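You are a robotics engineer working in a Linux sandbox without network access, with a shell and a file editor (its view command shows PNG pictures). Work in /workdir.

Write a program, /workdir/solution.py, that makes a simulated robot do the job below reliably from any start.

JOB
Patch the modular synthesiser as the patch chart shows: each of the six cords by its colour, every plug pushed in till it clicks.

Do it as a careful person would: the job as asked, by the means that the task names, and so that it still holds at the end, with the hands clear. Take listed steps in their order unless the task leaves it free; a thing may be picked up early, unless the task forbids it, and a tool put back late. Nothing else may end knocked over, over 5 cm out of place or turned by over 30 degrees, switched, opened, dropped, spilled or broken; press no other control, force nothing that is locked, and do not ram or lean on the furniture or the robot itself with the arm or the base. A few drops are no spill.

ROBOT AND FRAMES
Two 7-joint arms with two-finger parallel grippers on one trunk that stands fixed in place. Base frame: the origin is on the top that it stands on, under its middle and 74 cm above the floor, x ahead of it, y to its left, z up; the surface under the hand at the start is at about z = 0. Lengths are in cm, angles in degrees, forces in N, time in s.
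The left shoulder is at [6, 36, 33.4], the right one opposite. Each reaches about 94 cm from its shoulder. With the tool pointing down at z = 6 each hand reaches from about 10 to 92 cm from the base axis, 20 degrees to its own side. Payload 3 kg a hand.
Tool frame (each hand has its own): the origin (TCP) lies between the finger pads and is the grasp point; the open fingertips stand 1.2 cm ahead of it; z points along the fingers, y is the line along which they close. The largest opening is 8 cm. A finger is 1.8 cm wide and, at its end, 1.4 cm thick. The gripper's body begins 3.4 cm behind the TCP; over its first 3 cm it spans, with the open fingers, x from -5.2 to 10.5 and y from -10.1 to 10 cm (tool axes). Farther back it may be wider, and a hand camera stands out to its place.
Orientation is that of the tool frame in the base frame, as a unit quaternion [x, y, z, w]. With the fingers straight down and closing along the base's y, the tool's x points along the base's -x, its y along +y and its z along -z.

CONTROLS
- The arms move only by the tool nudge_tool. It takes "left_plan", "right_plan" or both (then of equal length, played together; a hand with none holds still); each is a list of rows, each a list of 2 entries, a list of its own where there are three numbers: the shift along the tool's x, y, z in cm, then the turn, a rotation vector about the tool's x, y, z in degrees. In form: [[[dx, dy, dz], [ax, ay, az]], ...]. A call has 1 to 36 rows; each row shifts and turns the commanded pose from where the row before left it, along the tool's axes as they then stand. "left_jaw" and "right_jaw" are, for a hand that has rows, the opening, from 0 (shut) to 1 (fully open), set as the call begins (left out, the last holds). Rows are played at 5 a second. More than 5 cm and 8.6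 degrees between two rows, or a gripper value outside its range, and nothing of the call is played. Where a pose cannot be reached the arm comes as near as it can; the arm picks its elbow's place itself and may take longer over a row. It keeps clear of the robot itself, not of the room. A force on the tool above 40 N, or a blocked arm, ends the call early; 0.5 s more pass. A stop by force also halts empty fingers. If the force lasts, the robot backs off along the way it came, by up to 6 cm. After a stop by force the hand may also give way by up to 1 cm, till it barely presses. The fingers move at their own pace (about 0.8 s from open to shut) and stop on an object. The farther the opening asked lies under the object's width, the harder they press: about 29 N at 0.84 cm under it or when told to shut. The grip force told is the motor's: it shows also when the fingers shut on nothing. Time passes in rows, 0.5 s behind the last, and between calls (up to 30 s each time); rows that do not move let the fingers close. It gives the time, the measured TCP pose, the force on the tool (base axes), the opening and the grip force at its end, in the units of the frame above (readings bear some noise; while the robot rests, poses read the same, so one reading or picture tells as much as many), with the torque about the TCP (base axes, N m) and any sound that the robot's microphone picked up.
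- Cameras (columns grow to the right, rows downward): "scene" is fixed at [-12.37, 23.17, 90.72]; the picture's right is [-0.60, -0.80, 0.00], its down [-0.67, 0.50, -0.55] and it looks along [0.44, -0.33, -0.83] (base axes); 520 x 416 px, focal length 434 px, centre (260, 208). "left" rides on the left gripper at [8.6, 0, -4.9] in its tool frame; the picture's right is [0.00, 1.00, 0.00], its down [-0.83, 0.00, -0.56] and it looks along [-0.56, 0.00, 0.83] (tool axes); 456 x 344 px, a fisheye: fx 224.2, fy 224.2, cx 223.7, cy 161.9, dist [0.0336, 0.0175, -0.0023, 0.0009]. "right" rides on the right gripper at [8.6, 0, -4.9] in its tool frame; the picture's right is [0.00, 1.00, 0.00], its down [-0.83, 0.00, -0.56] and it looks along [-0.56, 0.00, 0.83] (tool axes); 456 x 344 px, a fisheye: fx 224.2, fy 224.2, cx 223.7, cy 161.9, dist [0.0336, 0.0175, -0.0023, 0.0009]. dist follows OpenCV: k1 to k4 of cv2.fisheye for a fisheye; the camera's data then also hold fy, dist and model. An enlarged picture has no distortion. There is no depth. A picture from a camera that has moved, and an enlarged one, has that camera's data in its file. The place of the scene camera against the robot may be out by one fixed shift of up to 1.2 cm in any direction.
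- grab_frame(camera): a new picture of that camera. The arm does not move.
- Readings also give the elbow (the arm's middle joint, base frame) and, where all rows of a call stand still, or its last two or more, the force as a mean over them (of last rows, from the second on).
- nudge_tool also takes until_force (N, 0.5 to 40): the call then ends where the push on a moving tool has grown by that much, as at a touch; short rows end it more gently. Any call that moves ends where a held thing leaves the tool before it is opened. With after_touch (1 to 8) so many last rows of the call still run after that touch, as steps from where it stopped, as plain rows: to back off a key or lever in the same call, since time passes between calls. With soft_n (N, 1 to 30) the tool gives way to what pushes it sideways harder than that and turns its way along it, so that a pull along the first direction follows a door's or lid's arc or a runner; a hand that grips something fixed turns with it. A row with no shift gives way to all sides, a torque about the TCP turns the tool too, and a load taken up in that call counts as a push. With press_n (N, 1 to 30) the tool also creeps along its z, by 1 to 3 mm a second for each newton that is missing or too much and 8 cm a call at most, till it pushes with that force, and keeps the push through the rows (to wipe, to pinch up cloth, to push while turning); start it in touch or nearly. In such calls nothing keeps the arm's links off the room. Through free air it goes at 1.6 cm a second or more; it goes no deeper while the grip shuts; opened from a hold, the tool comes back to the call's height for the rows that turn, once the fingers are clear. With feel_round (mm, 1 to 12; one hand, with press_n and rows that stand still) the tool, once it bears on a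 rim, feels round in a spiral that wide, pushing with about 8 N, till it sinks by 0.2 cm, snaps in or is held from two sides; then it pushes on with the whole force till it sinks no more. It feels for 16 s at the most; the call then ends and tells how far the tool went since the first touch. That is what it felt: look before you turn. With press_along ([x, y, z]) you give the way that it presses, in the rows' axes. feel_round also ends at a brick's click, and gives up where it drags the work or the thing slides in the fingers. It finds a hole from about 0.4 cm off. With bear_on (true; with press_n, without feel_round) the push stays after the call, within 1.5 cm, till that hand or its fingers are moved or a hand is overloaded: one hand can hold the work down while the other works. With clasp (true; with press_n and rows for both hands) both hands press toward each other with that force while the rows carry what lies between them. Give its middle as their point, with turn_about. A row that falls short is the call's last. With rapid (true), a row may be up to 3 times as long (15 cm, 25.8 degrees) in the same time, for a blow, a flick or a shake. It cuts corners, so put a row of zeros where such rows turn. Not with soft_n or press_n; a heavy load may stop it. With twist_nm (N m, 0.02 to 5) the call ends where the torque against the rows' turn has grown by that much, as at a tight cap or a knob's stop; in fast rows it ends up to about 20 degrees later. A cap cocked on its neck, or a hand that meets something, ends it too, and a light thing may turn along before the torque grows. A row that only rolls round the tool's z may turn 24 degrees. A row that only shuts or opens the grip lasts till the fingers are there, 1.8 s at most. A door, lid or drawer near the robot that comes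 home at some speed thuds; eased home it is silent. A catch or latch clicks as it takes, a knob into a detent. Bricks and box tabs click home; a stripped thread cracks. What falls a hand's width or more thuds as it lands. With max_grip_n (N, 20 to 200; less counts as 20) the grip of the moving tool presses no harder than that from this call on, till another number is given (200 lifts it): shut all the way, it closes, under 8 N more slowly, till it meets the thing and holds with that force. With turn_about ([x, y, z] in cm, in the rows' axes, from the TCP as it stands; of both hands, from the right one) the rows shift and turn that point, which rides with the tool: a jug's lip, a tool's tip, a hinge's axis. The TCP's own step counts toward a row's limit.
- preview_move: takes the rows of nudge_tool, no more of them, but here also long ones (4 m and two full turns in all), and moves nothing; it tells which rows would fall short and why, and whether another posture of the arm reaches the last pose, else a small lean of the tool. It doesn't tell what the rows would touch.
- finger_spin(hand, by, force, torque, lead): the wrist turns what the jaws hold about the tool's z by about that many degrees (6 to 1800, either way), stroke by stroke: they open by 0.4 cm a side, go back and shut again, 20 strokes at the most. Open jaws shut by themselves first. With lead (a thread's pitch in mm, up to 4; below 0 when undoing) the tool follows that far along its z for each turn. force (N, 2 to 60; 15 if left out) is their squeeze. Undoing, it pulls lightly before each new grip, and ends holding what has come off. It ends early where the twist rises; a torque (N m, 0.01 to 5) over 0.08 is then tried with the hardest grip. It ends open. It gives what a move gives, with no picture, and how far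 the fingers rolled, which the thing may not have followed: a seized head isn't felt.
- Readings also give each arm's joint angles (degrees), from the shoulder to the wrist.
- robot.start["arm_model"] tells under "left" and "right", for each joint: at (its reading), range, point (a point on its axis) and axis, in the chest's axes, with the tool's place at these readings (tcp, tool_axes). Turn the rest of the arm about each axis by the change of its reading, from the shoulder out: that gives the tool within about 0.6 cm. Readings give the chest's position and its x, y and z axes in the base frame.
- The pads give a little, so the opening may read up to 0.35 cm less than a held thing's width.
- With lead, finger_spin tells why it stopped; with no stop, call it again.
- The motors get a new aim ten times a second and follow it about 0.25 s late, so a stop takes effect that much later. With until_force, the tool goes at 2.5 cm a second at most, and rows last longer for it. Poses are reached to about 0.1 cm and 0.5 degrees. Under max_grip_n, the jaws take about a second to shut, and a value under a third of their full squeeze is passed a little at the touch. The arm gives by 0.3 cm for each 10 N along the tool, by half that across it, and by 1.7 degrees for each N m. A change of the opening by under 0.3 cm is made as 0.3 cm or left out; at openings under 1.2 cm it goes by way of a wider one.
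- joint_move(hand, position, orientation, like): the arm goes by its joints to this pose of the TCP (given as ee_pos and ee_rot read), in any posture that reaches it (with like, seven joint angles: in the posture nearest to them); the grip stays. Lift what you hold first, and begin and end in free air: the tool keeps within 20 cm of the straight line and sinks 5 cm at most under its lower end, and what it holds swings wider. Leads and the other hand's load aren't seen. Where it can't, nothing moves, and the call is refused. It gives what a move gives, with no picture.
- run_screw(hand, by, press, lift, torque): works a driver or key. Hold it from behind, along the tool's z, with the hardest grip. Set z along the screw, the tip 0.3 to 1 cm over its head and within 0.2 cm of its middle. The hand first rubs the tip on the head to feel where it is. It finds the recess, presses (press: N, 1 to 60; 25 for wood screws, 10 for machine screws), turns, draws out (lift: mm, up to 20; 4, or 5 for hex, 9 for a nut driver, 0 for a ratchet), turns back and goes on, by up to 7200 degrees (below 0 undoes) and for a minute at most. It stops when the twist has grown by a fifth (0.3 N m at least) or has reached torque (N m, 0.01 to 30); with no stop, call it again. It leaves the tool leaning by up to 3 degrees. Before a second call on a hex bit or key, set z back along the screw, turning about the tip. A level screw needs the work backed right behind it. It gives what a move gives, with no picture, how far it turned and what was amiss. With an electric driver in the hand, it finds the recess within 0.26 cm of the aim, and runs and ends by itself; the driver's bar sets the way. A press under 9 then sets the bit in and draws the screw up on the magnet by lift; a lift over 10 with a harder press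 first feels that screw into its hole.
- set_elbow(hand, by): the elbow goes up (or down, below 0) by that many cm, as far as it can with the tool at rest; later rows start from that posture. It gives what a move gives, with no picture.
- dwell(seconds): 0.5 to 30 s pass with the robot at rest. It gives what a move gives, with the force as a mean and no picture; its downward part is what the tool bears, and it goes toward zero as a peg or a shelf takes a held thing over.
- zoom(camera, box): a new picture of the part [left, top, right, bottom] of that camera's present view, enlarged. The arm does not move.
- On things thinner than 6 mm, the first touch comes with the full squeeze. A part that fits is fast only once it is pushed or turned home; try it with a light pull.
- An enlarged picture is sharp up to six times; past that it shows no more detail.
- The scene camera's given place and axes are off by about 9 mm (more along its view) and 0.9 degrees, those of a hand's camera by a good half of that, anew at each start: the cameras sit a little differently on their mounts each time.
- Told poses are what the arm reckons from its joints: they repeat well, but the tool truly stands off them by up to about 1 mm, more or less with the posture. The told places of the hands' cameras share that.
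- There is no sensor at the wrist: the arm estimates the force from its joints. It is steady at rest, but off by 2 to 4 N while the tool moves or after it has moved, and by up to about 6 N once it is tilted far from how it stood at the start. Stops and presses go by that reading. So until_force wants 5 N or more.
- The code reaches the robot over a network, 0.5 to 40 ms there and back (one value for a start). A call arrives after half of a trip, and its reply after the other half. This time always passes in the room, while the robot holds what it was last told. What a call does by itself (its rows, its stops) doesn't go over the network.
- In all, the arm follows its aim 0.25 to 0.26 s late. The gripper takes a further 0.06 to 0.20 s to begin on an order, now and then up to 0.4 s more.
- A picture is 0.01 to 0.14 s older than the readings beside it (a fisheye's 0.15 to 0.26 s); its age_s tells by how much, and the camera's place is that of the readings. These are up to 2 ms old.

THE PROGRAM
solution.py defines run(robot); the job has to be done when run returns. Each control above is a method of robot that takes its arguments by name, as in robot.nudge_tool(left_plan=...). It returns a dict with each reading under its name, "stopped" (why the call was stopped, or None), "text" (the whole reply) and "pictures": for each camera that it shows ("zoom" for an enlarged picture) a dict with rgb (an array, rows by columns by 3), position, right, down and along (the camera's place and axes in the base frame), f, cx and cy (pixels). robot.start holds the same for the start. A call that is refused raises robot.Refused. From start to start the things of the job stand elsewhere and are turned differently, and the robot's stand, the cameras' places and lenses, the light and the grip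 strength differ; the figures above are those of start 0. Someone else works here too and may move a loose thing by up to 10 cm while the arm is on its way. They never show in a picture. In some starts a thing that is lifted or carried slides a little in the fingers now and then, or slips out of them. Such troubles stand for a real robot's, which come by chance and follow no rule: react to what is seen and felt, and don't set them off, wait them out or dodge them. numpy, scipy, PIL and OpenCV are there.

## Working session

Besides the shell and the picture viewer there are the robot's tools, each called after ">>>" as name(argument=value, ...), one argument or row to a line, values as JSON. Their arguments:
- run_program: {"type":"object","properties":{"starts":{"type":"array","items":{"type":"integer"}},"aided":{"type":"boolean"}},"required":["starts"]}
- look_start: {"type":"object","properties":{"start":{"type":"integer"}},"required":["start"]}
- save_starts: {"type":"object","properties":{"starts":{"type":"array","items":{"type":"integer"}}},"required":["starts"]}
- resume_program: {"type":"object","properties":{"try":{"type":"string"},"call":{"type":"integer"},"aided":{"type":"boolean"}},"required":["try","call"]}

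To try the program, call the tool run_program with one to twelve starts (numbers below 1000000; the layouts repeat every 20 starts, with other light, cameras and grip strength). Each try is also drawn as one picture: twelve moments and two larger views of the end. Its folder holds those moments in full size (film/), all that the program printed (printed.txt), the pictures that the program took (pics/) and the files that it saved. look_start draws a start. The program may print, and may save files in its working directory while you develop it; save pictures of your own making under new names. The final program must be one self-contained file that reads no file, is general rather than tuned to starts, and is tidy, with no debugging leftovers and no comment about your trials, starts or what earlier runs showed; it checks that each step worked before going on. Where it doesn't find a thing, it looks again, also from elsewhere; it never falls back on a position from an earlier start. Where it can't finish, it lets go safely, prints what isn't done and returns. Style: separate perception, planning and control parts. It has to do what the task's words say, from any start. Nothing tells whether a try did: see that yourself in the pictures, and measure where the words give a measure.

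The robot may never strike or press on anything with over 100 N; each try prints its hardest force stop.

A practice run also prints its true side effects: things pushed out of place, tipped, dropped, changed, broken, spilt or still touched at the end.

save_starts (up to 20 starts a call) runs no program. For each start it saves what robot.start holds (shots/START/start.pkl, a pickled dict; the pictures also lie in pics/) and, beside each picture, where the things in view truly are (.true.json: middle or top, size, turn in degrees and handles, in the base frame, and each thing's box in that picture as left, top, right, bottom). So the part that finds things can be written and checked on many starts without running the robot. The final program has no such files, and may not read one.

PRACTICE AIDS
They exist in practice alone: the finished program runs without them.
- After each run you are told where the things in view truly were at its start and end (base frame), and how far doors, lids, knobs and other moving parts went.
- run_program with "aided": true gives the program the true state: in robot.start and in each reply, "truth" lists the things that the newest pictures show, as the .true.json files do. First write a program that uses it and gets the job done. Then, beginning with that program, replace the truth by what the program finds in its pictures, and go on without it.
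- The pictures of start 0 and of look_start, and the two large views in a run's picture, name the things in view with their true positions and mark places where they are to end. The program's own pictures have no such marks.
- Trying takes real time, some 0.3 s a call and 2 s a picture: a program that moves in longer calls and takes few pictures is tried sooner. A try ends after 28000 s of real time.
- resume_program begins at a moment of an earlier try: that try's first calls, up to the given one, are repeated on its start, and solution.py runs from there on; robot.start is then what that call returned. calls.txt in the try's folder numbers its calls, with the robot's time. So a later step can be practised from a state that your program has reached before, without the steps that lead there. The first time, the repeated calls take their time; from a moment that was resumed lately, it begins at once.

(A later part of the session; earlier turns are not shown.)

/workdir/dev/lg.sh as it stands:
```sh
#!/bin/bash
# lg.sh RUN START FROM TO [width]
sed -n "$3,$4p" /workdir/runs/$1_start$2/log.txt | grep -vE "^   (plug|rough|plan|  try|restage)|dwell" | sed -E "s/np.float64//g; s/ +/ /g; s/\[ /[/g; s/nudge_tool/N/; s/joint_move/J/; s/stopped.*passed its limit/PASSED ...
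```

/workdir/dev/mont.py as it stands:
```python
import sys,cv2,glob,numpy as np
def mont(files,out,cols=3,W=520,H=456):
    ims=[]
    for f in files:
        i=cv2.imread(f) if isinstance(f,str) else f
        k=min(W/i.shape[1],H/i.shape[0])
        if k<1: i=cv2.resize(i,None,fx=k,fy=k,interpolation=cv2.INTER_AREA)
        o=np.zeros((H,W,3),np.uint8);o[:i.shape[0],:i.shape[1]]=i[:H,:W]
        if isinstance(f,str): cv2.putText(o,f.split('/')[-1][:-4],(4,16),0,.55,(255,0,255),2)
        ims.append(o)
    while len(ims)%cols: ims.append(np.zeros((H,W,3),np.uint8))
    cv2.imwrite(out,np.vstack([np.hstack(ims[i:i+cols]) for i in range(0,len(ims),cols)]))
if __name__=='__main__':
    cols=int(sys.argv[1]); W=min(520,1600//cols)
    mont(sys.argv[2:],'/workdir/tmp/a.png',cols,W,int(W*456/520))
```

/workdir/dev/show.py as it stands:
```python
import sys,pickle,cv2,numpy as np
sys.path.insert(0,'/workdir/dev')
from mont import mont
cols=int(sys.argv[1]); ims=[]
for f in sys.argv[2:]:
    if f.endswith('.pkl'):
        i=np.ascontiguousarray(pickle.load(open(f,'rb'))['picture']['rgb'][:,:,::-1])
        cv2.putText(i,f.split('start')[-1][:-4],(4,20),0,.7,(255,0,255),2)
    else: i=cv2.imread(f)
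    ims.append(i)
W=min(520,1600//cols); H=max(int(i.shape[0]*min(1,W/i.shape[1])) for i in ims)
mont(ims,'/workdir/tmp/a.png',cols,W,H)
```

View /workdir/tmp/a.png

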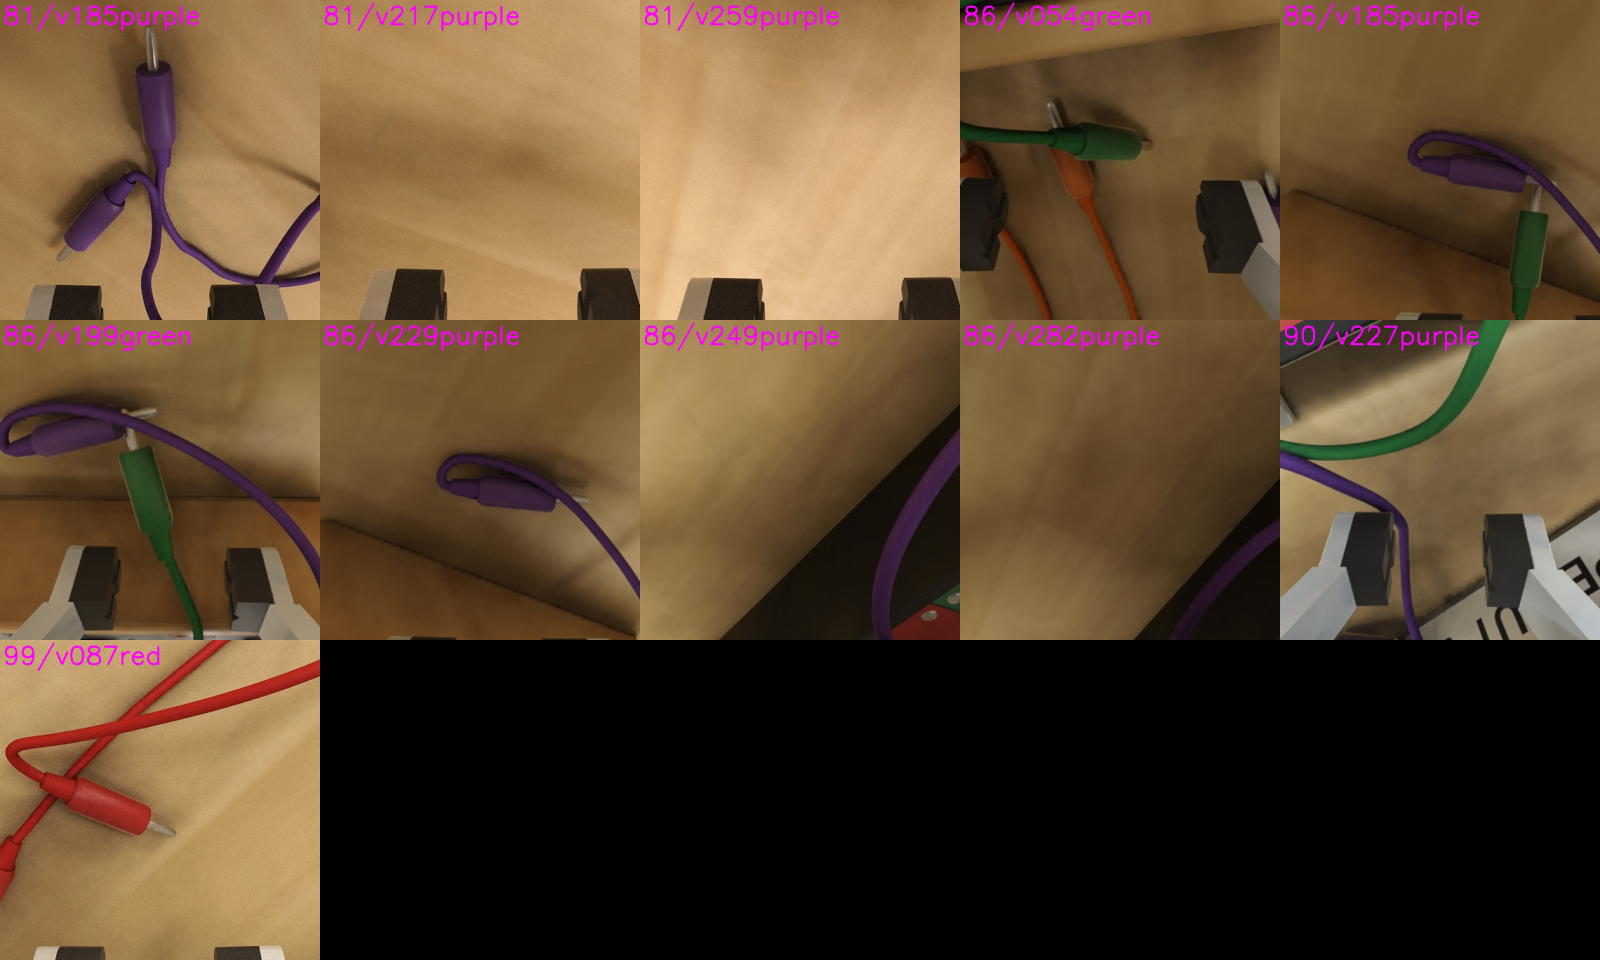

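```bash
cd /workdir; n=$(grep -n "MISHAP" runs/025_start81/log.txt | head -1 | cut -d: -f1); dev/lg.sh 025 81 $((n-40)) $((n+12)) 230
```

```text
 fit [0.05 0.11 -0.21 -3.46 -1.97 0. 0. 0. ] good 0.78 130 sd [0.03 0.01 0.02 0.32 0.84]
 pick purple right [24.29 13.89 0.65] pitch -2.0 rise 0.0 share 0.78 vs planned [0. 0.08 0.05] 
 t=1688.8 N right p [24.19 14.01 3.23] F [1.3 1.2 0.8] w 2.46 q [37 35 29 127 -38 28 -200] 
 t=1690.3 N right p [24.22 14.01 1.36] F [1. 0.5 0. ] w 2.46 q [38 38 27 126 -40 25 -199] 
 t=1691.6 N right p [24.24 13.97 1.34] F [1. 1.2 0.4] w 1.08 q [38 38 27 126 -40 25 -199] 
 t=1701.6 N right p [24.13 8.38 24.05] F [2.3 1.3 0.1] w 1.08 q [-26 39 98 135 -46 60 -199] 
 t=1703.2 J right p [25.07 0.17 20.04] F [0.8 1. -0.4] w 1.08 q [-16 15 80 133 -14 72 -189] 
 t=1706.2 J right p [27.68 -16.32 22.82] F [1.6 0. -0.6] w 1.08 q [19 -24 6 160 36 71 -129] 
 t=1707.9 N left p [32.38 43.13 62.68] F [0.9 -1.3 -0.8] w 4.51 q [-15 -45 0 115 0 105 0] 
 t=1711.7 J left p [29.66 27.83 15.35] F [1.9 -0.3 -3. ] w 4.51 q [17 -12 36 169 -51 65 -8] 
 t=1714.3 J left p [15.98 -7.61 22.75] F [1.1 -0.3 -0.2] w 4.51 q [49 -3 14 142 -127 -15 -8] 
 t=1715.6 J left p [24.35 -12.24 29.55] F [0.5 0.3 -2.7] w 4.51 q [53 -10 11 142 -117 10 -11] 
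 shot v150_offer_left
 t=1719.5 N left p [24.29 -12.28 29.5 ] F [2.5 0.2 0. ] w 4.51 q [45 -10 20 142 -117 10 -94] 
 shot v151_offer_left
 shot v152_offer_right
 fit [-0.15 -0.02 0.1 0.39 -7.1 0.06 0.02 -0.08] good 0.74 111 sd [0.02 0.02 0.05 0.37 0.48]
 measured purple right change [-0.15 -0.02 0.1 ] [0.39 -7.1 0. ] 0.74 
 offered [-0.04 -0.02 0.1 ] -9.2
 t=1723.0 N left p [25.02 -13.05 25.88] F [1.5 0.2 0.6] w 4.51 q [46 -3 16 140 -104 6 -67] 
 t=1724.8 N left p [26.29 -14.7 23.9 ] F [-0.2 0.5 1.7] w 4.51 q [46 3 16 136 -112 8 -61] 
 t=1726.2 N left p [26.28 -14.67 23.86] F [0.8 0.6 3.2] w 1.1 q [46 3 16 136 -112 8 -61] 
 t=1727.5 N right p [27.67 -16.3 22.83] F [-0.6 0.4 0.8] w 2.97 q [19 -24 6 160 36 71 -129] 
 t=1729.2 N right p [33.33 -21.02 27.24] F [-0.9 1.8 -0.8] w 2.97 q [13 -21 -1 150 27 80 -131] 
 t=1731.0 N left p [26.32 -14.78 23.85] F [1.9 0.9 0.7] w 1.1 q [45 3 18 136 -112 9 -18] 
 shot v153_held_right
 t=1734.9 N left p [26.36 -14.79 23.8 ] F [0.7 0.4 -0.8] w 1.1 q [46 3 16 135 -112 8 -103] 
 shot v154_held_right
 shot v155_held_left
 fit [0.03 0.02 -0.12 0.55 1.15 -0.04 0.13 -0.09] good 0.81 117 sd [0.01 0.01 0.02 0.22 0.46]
 measured purple left change [0.03 0.02 -0.12] [0.55 1.15 0. ] 0.81 
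 held [0.02 0.02 2.27] [0.55 0.13 0. ]
 t=1737.8 N left p [26.34 -14.74 23.81] F [-0.2 -0.2 0.3] w 1.1 q [45 3 18 136 -112 8 -61] 
 t=1741.6 J right p [32.41 -28.91 62.64] F [0.8 0.6 -1.1] w 2.97 q [15 -45 0 115 0 105 0] 
 REFUSED left [29.42 -33.77 18.36] [0.24 -0.1 -0.97] [55.6, 40.1, 22.4, 87.6, -34.4, 49.6, 27.2] from [44.8, 3.0, 17.7, 135.5, -111.6, 8.1, -61.2] other [14.6, -44.8, 0.3, 114.8, 0.0, 105.2, -0.4] it found no way there; nothing mo
 t=1744.6 J left p [31.85 -27.94 25.08] F [0.6 0.4 -0.3] w 1.1 q [51 21 19 112 -73 28 -17] 
 t=1746.7 J left p [29.46 -32.65 16.95] F [-5.9 36.1 -12.8] w 1.08 q [56 40 20 90 -34 49 26] 
MISHAP The purple cord the left arm was stopped (None) 1746.7
 t=1747.8 N right p [32.41 -28.91 62.64] F [0.8 0.6 -1. ] w 2.97 q [15 -45 0 115 0 105 0] 
 t=1748.8 N left p [29.42 -31.95 16.97] F [-1.6 16.5 -8.4] w 1.1 q [56 39 21 91 -34 49 25] PASSED at 42 N 
 TUG left [29.42 -31.95 16.97] [-1.6 16.5 -8.4] 0 0
 t=1750.5 N left p [29.43 -31.26 18.11] F [-0.8 12.5 -5.3] w 1.1 q [56 37 21 92 -33 50 24] stopped in row 4 (left hand): the force on the tool changed by as much as was asked; the commanded pose now lies on the row's line, as far 
 TUG left [29.43 -31.26 18.11] [-0.8 12.5 -5.3] -7 0
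 t=1752.6 N left p [29.8 -32.01 15.75] F [0.1 7.7 -2.5] w 1.1 q [56 40 20 90 -34 50 24] stopped in row 4 (left hand): the force on the tool changed by as much as was asked; the commanded pose now lies on the row's line, as far alo
 t=1754.2 N left p [29.79 -31.56 16.95] F [0.6 7.4 -3.9] w 1.1 q [56 39 21 90 -34 51 22] stopped in row 3 (left hand): the force on the tool changed by as much as was asked; the commanded pose now lies on the row's line, as far al
 TUG left [29.79 -31.56 16.95] [0.6 7.4 -3.9] 0 8
 t=1758.6 N left p [36.98 -28.99 15.16] F [-0.7 3.4 -1.7] w 1.1 q [51 40 19 91 -34 47 17] ['stops so far: 1, the hardest at 42 N']
 t=1760.6 N left p [36.79 -28.55 17.22] F [-1.9 5.1 -2.5] w 1.1 q [50 38 20 92 -33 49 15] stopped in row 4 (left hand): the force on the tool changed by as much as was asked; the commanded pose now lies on the row's line, as far a
 TUG left [36.79 -28.55 17.22] [-1.9 5.1 -2.5] 0 -16
 t=1762.3 N left p [36.54 -28.11 18.47] F [-3.3 6.1 -4.9] w 1.1 q [50 36 20 93 -32 50 14] stopped in row 4 (left hand): the force on the tool changed by as much as was asked; the commanded pose now lies on the row's line, as far a
```

```bash
cd /workdir; n=$(grep -n "MISHAP.*was stopped" runs/025_start99/log.txt | head -1 | cut -d: -f1); dev/lg.sh 025 99 $((n-16)) $((n+3)) 260; echo; n=$(grep -n "at 64 N" runs/025_start98/log.txt | head -1 | cut -d: -f1); dev/lg.sh 025 98 $((n-30)) $((n+2)) 200
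```

```text
 t=446.4 N left p [31.05 -40.81 4.66] F [0.9 -1.4 1. ] w 2.5 q [67 65 3 63 35 42 96] 
 shot v047_pick_left
 fit [-0.1 0.12 -0.04 -2.31 -2.74 0. 0. 0. ] good 0.93 138 sd [0.03 0.01 0.01 0.28 0.85]
 pick orange left [32.48 -39.19 0.5 ] pitch -2.7 rise 0.2 share 0.93 vs planned [0.07 0.1 -0.1 ] ERR [-0.04 0.02 0. ] tilt -2.7
 t=449.4 N left p [30.43 -41.62 3.34] F [1.6 -0.5 -0.5] w 2.5 q [67 69 4 58 34 44 94] 
 t=451.0 N left p [29.98 -42.11 1.83] F [0.2 -0.2 1.4] w 2.5 q [68 72 3 54 34 44 96] 
 t=452.5 N left p [29.98 -42.11 1.82] F [0.3 -0.3 1.5] w 0.43 q [68 72 3 54 34 44 96] 
 t=466.7 N left p [38.18 -32.69 33.95] F [-0.3 -2.2 -0.7] w 0.43 q [60 33 -1 76 32 63 99] 
 t=471.9 N left p [40.22 -30.26 42.93] F [1.1 -2. -0.7] w 0.43 q [38 32 26 69 15 71 108] 
 REFUSED left [51.56 44.83 43. ] [0.31 0.39 -0.87] [13.7, -29.5, -15.7, 138.8, -37.9, 55.4, -111.1] from [38.4, 31.7, 26.0, 68.7, 15.4, 70.8, 108.5] other [14.3, -44.8, 0.4, 114.8, 0.3, 105.3, -0.4] it found no way there; nothing moved
 t=475.6 J left p [59.73 6.78 44.78] F [-0.7 0.2 1.2] w 0.43 q [24 1 7 104 -12 63 -1] 
 t=477.3 J left p [60.46 15.11 45.41] F [0.2 1.3 -0.1] w 0.0 q [19 -2 4 105 -7 68 -27] stopped (left hand): the held thing left the tool; the commanded pose is now the measured one ['heard: thud, thud', 'stopped (left hand): the held thing left the tool; the c
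 POSTURE wanted [14 -29 -16 139 -38 55 -111]
MISHAP The orange cord the left arm was stopped (stopped (left hand): the held thing left the tool; the commanded pose is now the measured one) 477.3
 t=478.6 N left p [60.39 14.75 45.38] F [-0.5 -0.5 0.1] w 2.5 q [19 -2 4 105 -7 68 -27] 
 t=479.8 N left p [60.39 14.75 45.38] F [-0.4 -0.6 0.1] w 2.5 q [19 -2 4 105 -7 68 -27] 
 t=480.9 N right p [32.42 -28.9 62.59] F [0.3 -0.8 -0.9] w 2.96 q [14 -45 0 115 0 105 0] 

 fit [-0.04 0.07 -0.19 -1.41 -0.41 0. 0. 0. ] good 0.76 128 sd [0.03 0.01 0.02 0.31 0.72]
 pick orange right [41.93 -35.59 0.56] pitch -0.4 rise -0.0 share 0.76 vs planned [-0.14 -0. -0.04] ERR [-0.13 -0.04 -0.09] tilt 4.6
 t=488.3 N right p [41.83 -35.62 3.17] F [3.1 1.6 1.7] w 2.47 q [0 15 0 161 -2 4 -49] 
 t=490.3 N right p [41.93 -35.63 1.67] F [2.1 -0.4 2.2] w 2.47 q [-3 19 2 160 -2 2 -50] stopped in row 5 (right hand): the force on the tool changed by as much as was asked; the commanded pose now lie
MISHAP The orange cord something is in the way of the fingers 490.3
 t=492.2 N left p [32.37 43.14 62.6 ] F [-1.8 0.2 0.6] w 2.47 q [-15 -45 0 115 0 105 0] 
 t=493.3 N right p [41.91 -35.63 1.77] F [1.9 -0.4 5.1] w 2.47 q [-1 19 1 160 -2 2 -49] 
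 t=496.6 N right p [41.81 -35.66 8.67] F [2. 2.7 2.5] w 2.47 q [-2 3 3 163 0 14 -50] 
 t=504.0 N right p [41.8 -35.7 25.91] F [4.4 2. 1.1] w 2.47 q [-1 -28 2 158 1 50 -52] 
 t=505.4 J right p [43.96 -30.94 33.01] F [1.3 0.8 1.5] w 2.47 q [7 -20 6 138 -12 76 -35] 
 shot v048_spot_right
 known {'red': ([([18.9, 9.1], -120), ([15.5, 11.1], -120)], 31, 357, 79), 'yellow': ([([28.2, 17.9], -98), ([32.2, 17.3], -98)], 25, 401, 90), 'blue': ([([44.4, 22.2], -112), ([40.8, 23.8], -112)], 2
PLAN orange 6.5 right AMPLIFIER INPUT 506.5 (array([54.89, -30.45, 0.6 ]), (-20.0))
 t=510.4 J right p [41.97 -35.71 15.96] F [0.8 -0.4 3.1] w 2.47 q [0 -13 1 163 0 29 -10] 
 t=511.6 N right p [41.96 -35.71 8.44] F [3.4 0.7 2.2] w 2.47 q [0 3 1 163 0 14 -10] 
 shot v049_pick_right
 t=514.5 N right p [41.82 -35.94 4.83] F [3.3 0.7 2.7] w 2.47 q [-7 12 5 162 -6 8 -48] 
 shot v050_pick_right
 fit [0.05 -0.01 -0.04 -1.55 0.12 0. 0. 0. ] good 0.78 128 sd [0.03 0.01 0.02 0.31 0.72]
 pick orange right [41.88 -35.64 0.65] pitch 0.1 rise 0.0 share 0.78 vs planned [-0.17 0.02 0.05] ERR [-0.05 -0.03 -0.02] tilt 4.9
 t=516.9 N right p [41.79 -35.75 3.18] F [2.4 -0.5 2.6] w 2.47 q [-3 16 1 161 -9 3 -44] 
 t=518.5 N right p [41.85 -35.67 1.74] F [4.1 -0.9 4. ] w 2.47 q [-4 19 2 160 -9 2 -44] PASSED at 64 N 
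MISHAP The orange cord something is in the way of the fingers 518.5
 t=519.6 N left p [32.39 43.09 62.58] F [0.6 -0.6 0.6] w 2.47 q [-15 -45 0 115 0 105 0] ['stops so far: 1, the hardest at 64 N']
```

```bash
cd /workdir; grep -n "^patch\|panel\|chart" runs/025_start98/log.txt | head -5 | cut -c1-200; python3 dev/show.py 4 runs/025_start98/v04[6-9]*.pkl runs/025_start98/v050*.pkl runs/025_start81/v14[789]*.pkl runs/025_start81/v15[0-5]*.pkl
```

```text
7:panel [33.08 -5.88  5.  ] -0.55 0.9231447826865073
8:chart [56.92  6.7   0.  ] -14.55 0.801724873910193
56:   shot v015_chart_right
57:chart [57.38  6.2   0.  ] -13.1 0.9374386726572176
58:patch {'red': ['KEYS PITCH', 'OSCILLATOR PITCH'], 'yellow': ['KEYS GATE', 'ENVELOPE GATE'], 'blue': ['OSCILLATOR TRIANGLE', 'FILTER INPUT'], 'green': ['WOBBLE SINE', 'FILTER SWEEP'], 'orange': ['FI
```

View /workdir/tmp/a.png

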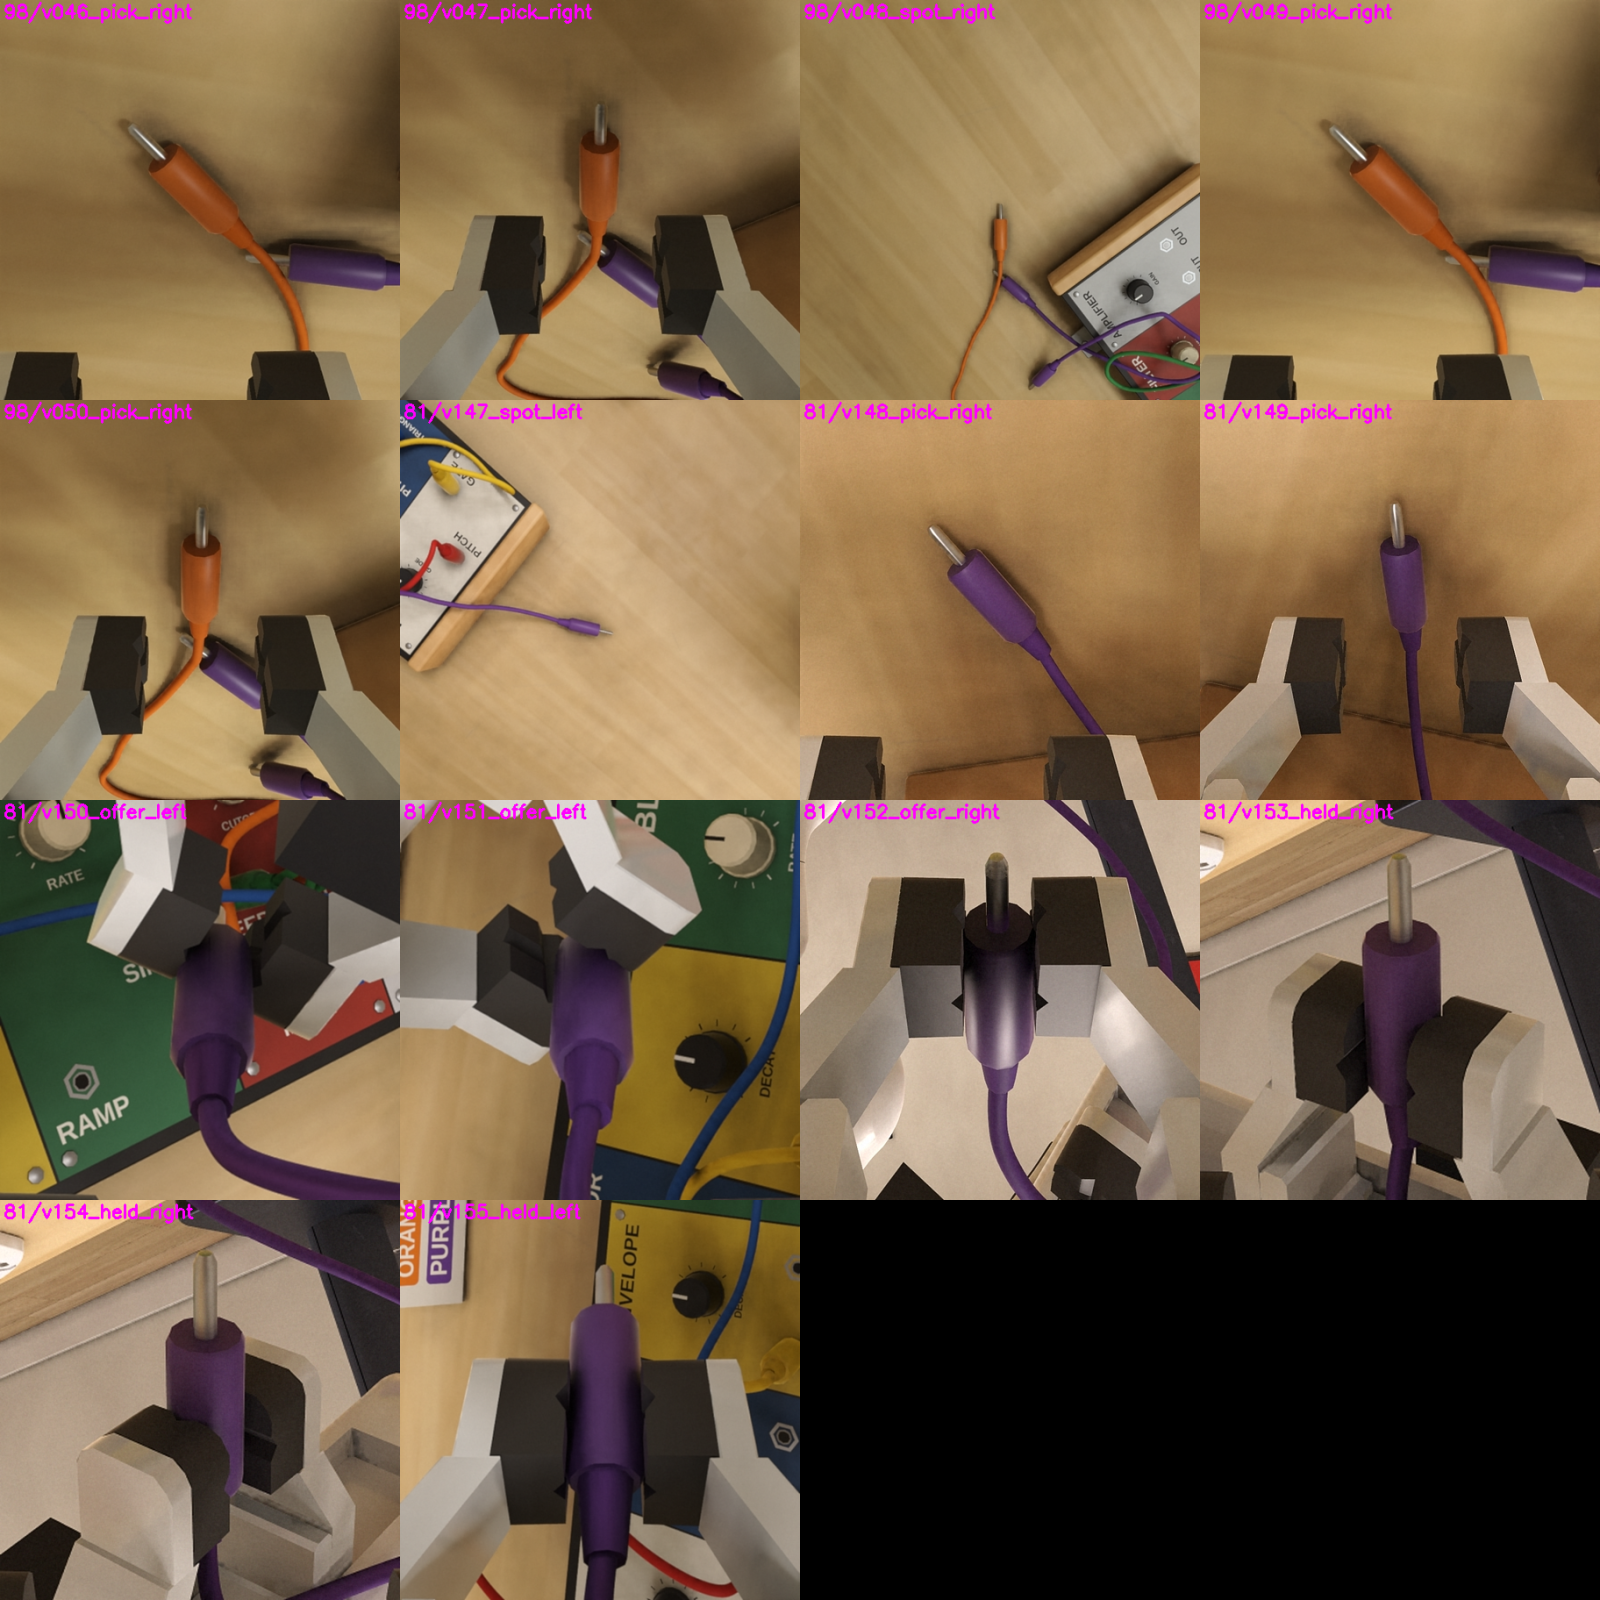

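```bash
cd /workdir; for s in 86 99; do grep -n "UNPLUG" runs/025_start$s/log.txt | head -2; done; n=$(grep -n "UNPLUG purple" runs/025_start86/log.txt | head -1 | cut -d: -f1); sed -n "$((n-135)),$((n))p" runs/025_start86/log.txt | grep -E "PLAN|RESULT|shot.*spot|known|   plan|restage|plug \[" | sed -E "s/known.*'purple'/purple/; s/ +/ /g" | cut -c1-170 | tail -22; echo; n=$(grep -n "UNPLUG red" runs/025_start99/log.txt | head -1 | cut -d: -f1); sed -n "$((n-110)),$((n))p" runs/025_start99/log.txt | grep -E "PLAN|RESULT|shot.*spot|known|   plan|restage" | sed -E "s/'yellow.*//; s/ +/ /g" | cut -c1-170 | tail -16
```

```text
230:UNPLUG green FILTER SWEEP
1368:UNPLUG purple AMPLIFIER LEVEL
667:UNPLUG red OSCILLATOR PITCH
 RESULT blue FILTER INPUT left True 1815.0
 shot v156_spot_right
 plug [ 34.52 -33.27 0.6 ] -53.0 1.21
 plug [ 43.77 -36.42 0.6 ] -38.0 1.28
 purple: ([([43.8, -36.4], -38)], 5, 124, 39)}
 plan right pick 1.1 crowd 0.0 lean 0.0 limit 4.0
 plan left pick 3.0 crowd 0.0 lean 8.0 limit 4.0
PLAN purple 4.4 right AMPLIFIER LEVEL 1830.6 (array([ 41.93, -40.05, 0.6 ]), np.float64(-50.0))
 plug [ 43.65 -36.15 0.6 ] -45.0 1.3
 plug [ 43.57 -36.02 0.6 ] -38.0 1.25
 RESULT purple AMPLIFIER LEVEL left True 1927.5
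 shot v166_spot_right
 plug [ 34.55 -33.32 0.6 ] -53.0 1.2
 plug [ 37.45 -31.02 0.6 ] -120.0 0.89
 plug [ 42.24 -31.29 0.6 ] -68.0 0.82
 purple: ([([37.5, -31.0], -120), ([42.2, -31.3], -68)], 1, 73, 22)}
 plan right pick inf crowd 0.8 lean 0.0 limit 4.0
 plan left pick inf crowd 0.8 lean 0.0 limit 4.0
 plan right pick inf crowd 0.8 lean 0.0 limit 12.0
 plan left pick inf crowd 0.8 lean 0.0 limit 12.0
 plan right pick inf crowd 0.8 lean 0.0 limit 12.0
 plan left pick inf crowd 0.8 lean 0.0 limit 12.0

 shot v074_spot_right
 known {'red': ([([38.6, -43.6], -112), ([42.9, -42.1], -120)], 27, 368, 84), 
 plan right pick 4.0 crowd 3.1 lean 0.0 limit 5.5
 plan left pick inf crowd 10.0 lean 0.0 limit 5.5
PLAN red 6.3 right OSCILLATOR PITCH 828.1 (array([36.48, 28.6 , 0.6 ]), np.float64(80.0))
 RESULT red OSCILLATOR PITCH left True 922.8
 shot v084_spot_left
 known {'red': ([([29.7, 17.0], 180)], 8, 171, 45), 
 plan right pick inf crowd 10.0 lean 0.0 limit 4.0
 plan left pick inf crowd 10.0 lean 0.0 limit 4.0
 plan right pick inf crowd 10.0 lean 0.0 limit 12.0
 plan left pick inf crowd 10.0 lean 0.0 limit 12.0
 plan right pick inf crowd 10.0 lean 0.0 limit 12.0
 plan left pick inf crowd 10.0 lean 0.0 limit 12.0
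```

```bash
cd /workdir; python3 dev/show.py 4 runs/025_start86/v156*.pkl runs/025_start86/v165*.pkl runs/025_start86/v166*.pkl runs/025_start86/v167*.pkl runs/025_start99/v074*.pkl runs/025_start99/v082*.pkl runs/025_start99/v083*.pkl runs/025_start99/v084*.pkl; n=$(grep -n "PLAN red 6.3" runs/025_start99/log.txt | head -1 | cut -d: -f1); dev/lg.sh 025 99 $n $((n+52)) 120 | grep -E "t=" | cut -d'F' -f1 | tr '\n' ';'; echo;  n=$(grep -n "PLAN purple 4.4" runs/025_start86/log.txt | head -1 | cut -d: -f1); dev/lg.sh 025 86 $n $((n+52)) 120 | grep -E "t=" | cut -d'F' -f1 | tr '\n' ';'
```

```text
 t=832.8 J right p [42.78 -42.18 16.02] ; t=833.9 N right p [42.88 -42.19 8.39] ; t=836.6 N right p [43.04 -42.03 4.87] ; t=838.9 N right p [42.91 -42.14 3.18] ; t=840.4 N right p [43. -42.16 1.55] ; t=842.0 N right p [43.09 -42.16 1.57] ; t=855.9 N right p [42.82 -42.12 35.13] ; t=859.4 N right p [42.89 -42.06 42.77] ; t=861.5 J right p [34.85 21.92 43.02] ; t=869.4 N right p [38.57 11.54 21.58] ; t=870.7 N left p [32.4 43.07 62.63] ; t=873.3 J left p [40.12 18.24 26.79] ; t=877.4 N left p [40.12 18.23 26.77] ; t=881.1 N left p [39.77 16.42 23.3 ] ; t=882.8 N left p [39.12 14. 21.66] ; t=884.3 N left p [39.08 14.01 21.67] ; t=885.9 N right p [38.51 11.57 21.59] ; t=887.6 N right p [38.18 5.74 27.94] ; t=889.3 N left p [39.1 13.83 21.69] ; t=893.3 N left p [39.07 13.84 21.7 ] ; t=896.4 N left p [39.06 13.89 21.74] ; t=898.9 J right p [32.35 -29. 62.65] ; t=901.3 J left p [32.26 4.94 15.96] ; t=902.3 N left p [32.46 5.09 13.33] ; t=904.2 N left p [32.42 5.08 9.65] ;
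 t=1836.2 J right p [43.91 -36.53 16.01] ; t=1837.3 N right p [43.76 -36.5 8.34] ; t=1840.0 N right p [43.77 -36.15 4.91] ; t=1842.3 N right p [43.62 -36.21 3.17] ; t=1843.9 N right p [43.76 -36.16 1.43] ; t=1845.2 N right p [43.74 -36.17 1.42] ; t=1859.2 N right p [43.75 -36.49 35.24] ; t=1862.8 N right p [43.73 -36.5 42.92] ; t=1865.1 J right p [37.41 -45.54 42.99] ; t=1872.9 N right p [36.68 -27.34 25.75] ; t=1874.3 N left p [32.43 43. 62.61] ; t=1877.2 J left p [41.61 -21.51 29.7 ] ; t=1881.2 N left p [41.67 -21.5 29.65] ; t=1884.9 N left p [39.99 -23.52 26.83] ; t=1886.6 N left p [38.22 -25.57 25.74] ; t=1888.2 N left p [38.17 -25.58 25.76] ; t=1889.5 N right p [36.69 -27.39 25.75] ; t=1891.2 N right p [35.31 -32.15 32.81] ; t=1893.0 N left p [38.11 -25.53 25.84] ; t=1897.0 N left p [38. -25.62 25.75] ; t=1900.2 N left p [38.15 -25.62 25.76] ; t=1901.5 J right p [35.94 -30.27 42.81] ; t=1903.3 J right p [32.36 -29. 62.61] ; t=1905.8 J left p [28.49 -24. 16. ] ; t=1906.8 N left p [28.55 -24.01 13.15] ; t=1908.7 N left p [28.51 -23.95 9.59] ;
```

View /workdir/tmp/a.png

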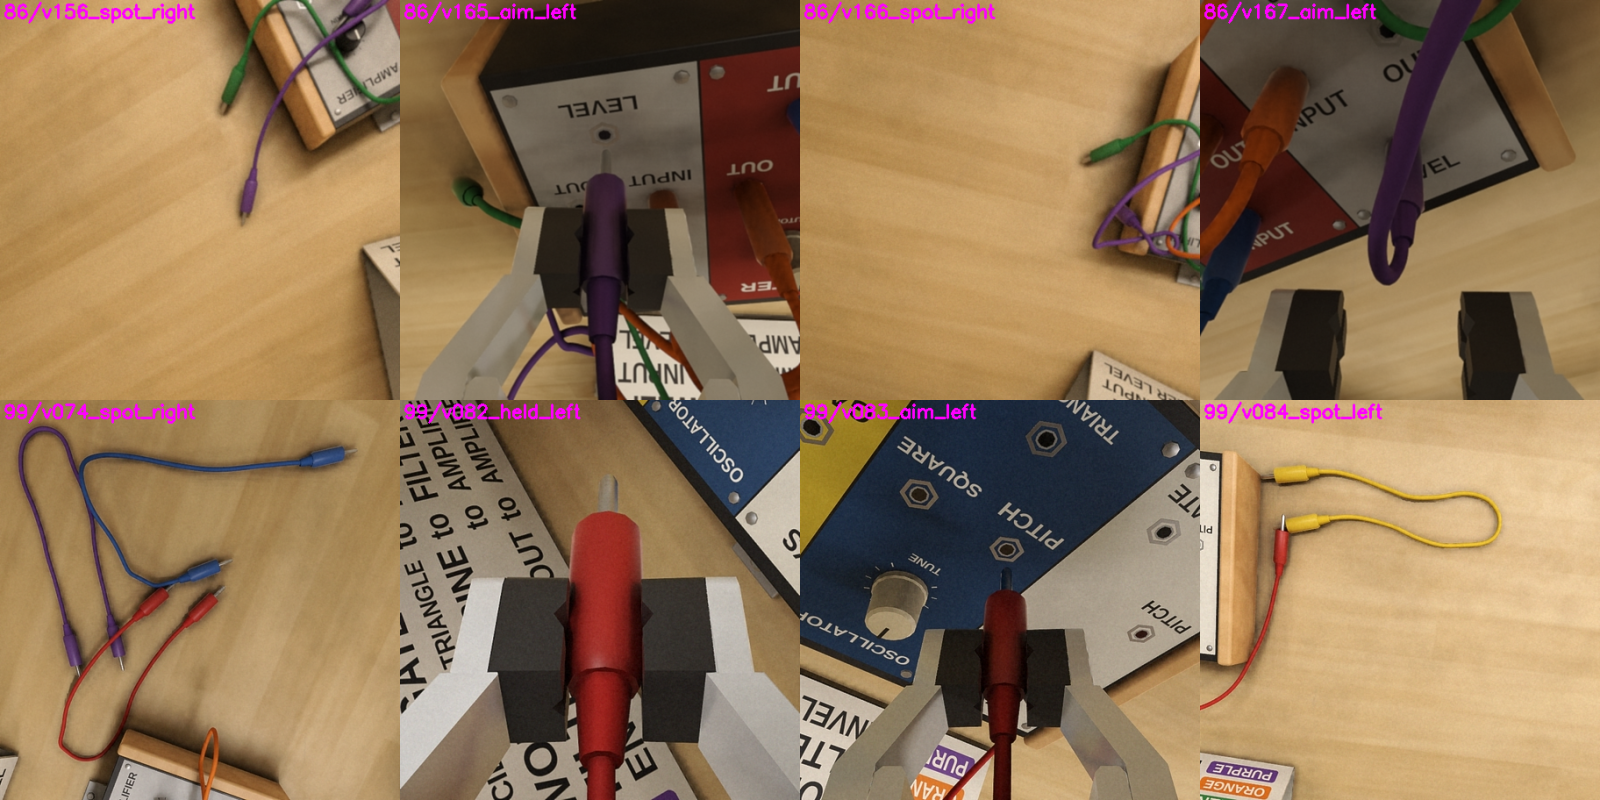

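```bash
cd /workdir; grep -n "shot v21[4-9]\|shot v25[6-9]" -A3 runs/025_start81/log.txt | grep -E "shot|plug \[|PLAN" | cut -c1-120; python3 dev/show.py 4 runs/025_start81/v18[34]*.pkl runs/025_start81/v21[5-9]*.pkl runs/025_start81/v258*.pkl
```

```text
1676:   shot v214_spot_right
1677-   plug [ 18.36 -30.97   0.6 ] 180.0 0.86
1687:   shot v215_aim_left
1703:   shot v216_spot_left
1704-   plug [48.85  8.68  0.6 ] -8.0 1.2
1705-   plug [37.21 14.81  0.6 ] 165.0 1.05
1714:   shot v217_pick_right
1720:   shot v218_spot_right
1723:   shot v219_spot_right
1726-   shot v220_spot_right
1890:   shot v256_check_right
1893:   shot v257_check_right
1901:   shot v258_spot_left
1902-   plug [25.6  22.95  0.6 ] -112.0 1.24
1903-   plug [44.86 27.62  0.6 ] -8.0 1.2
1912:   shot v259_pick_right
```

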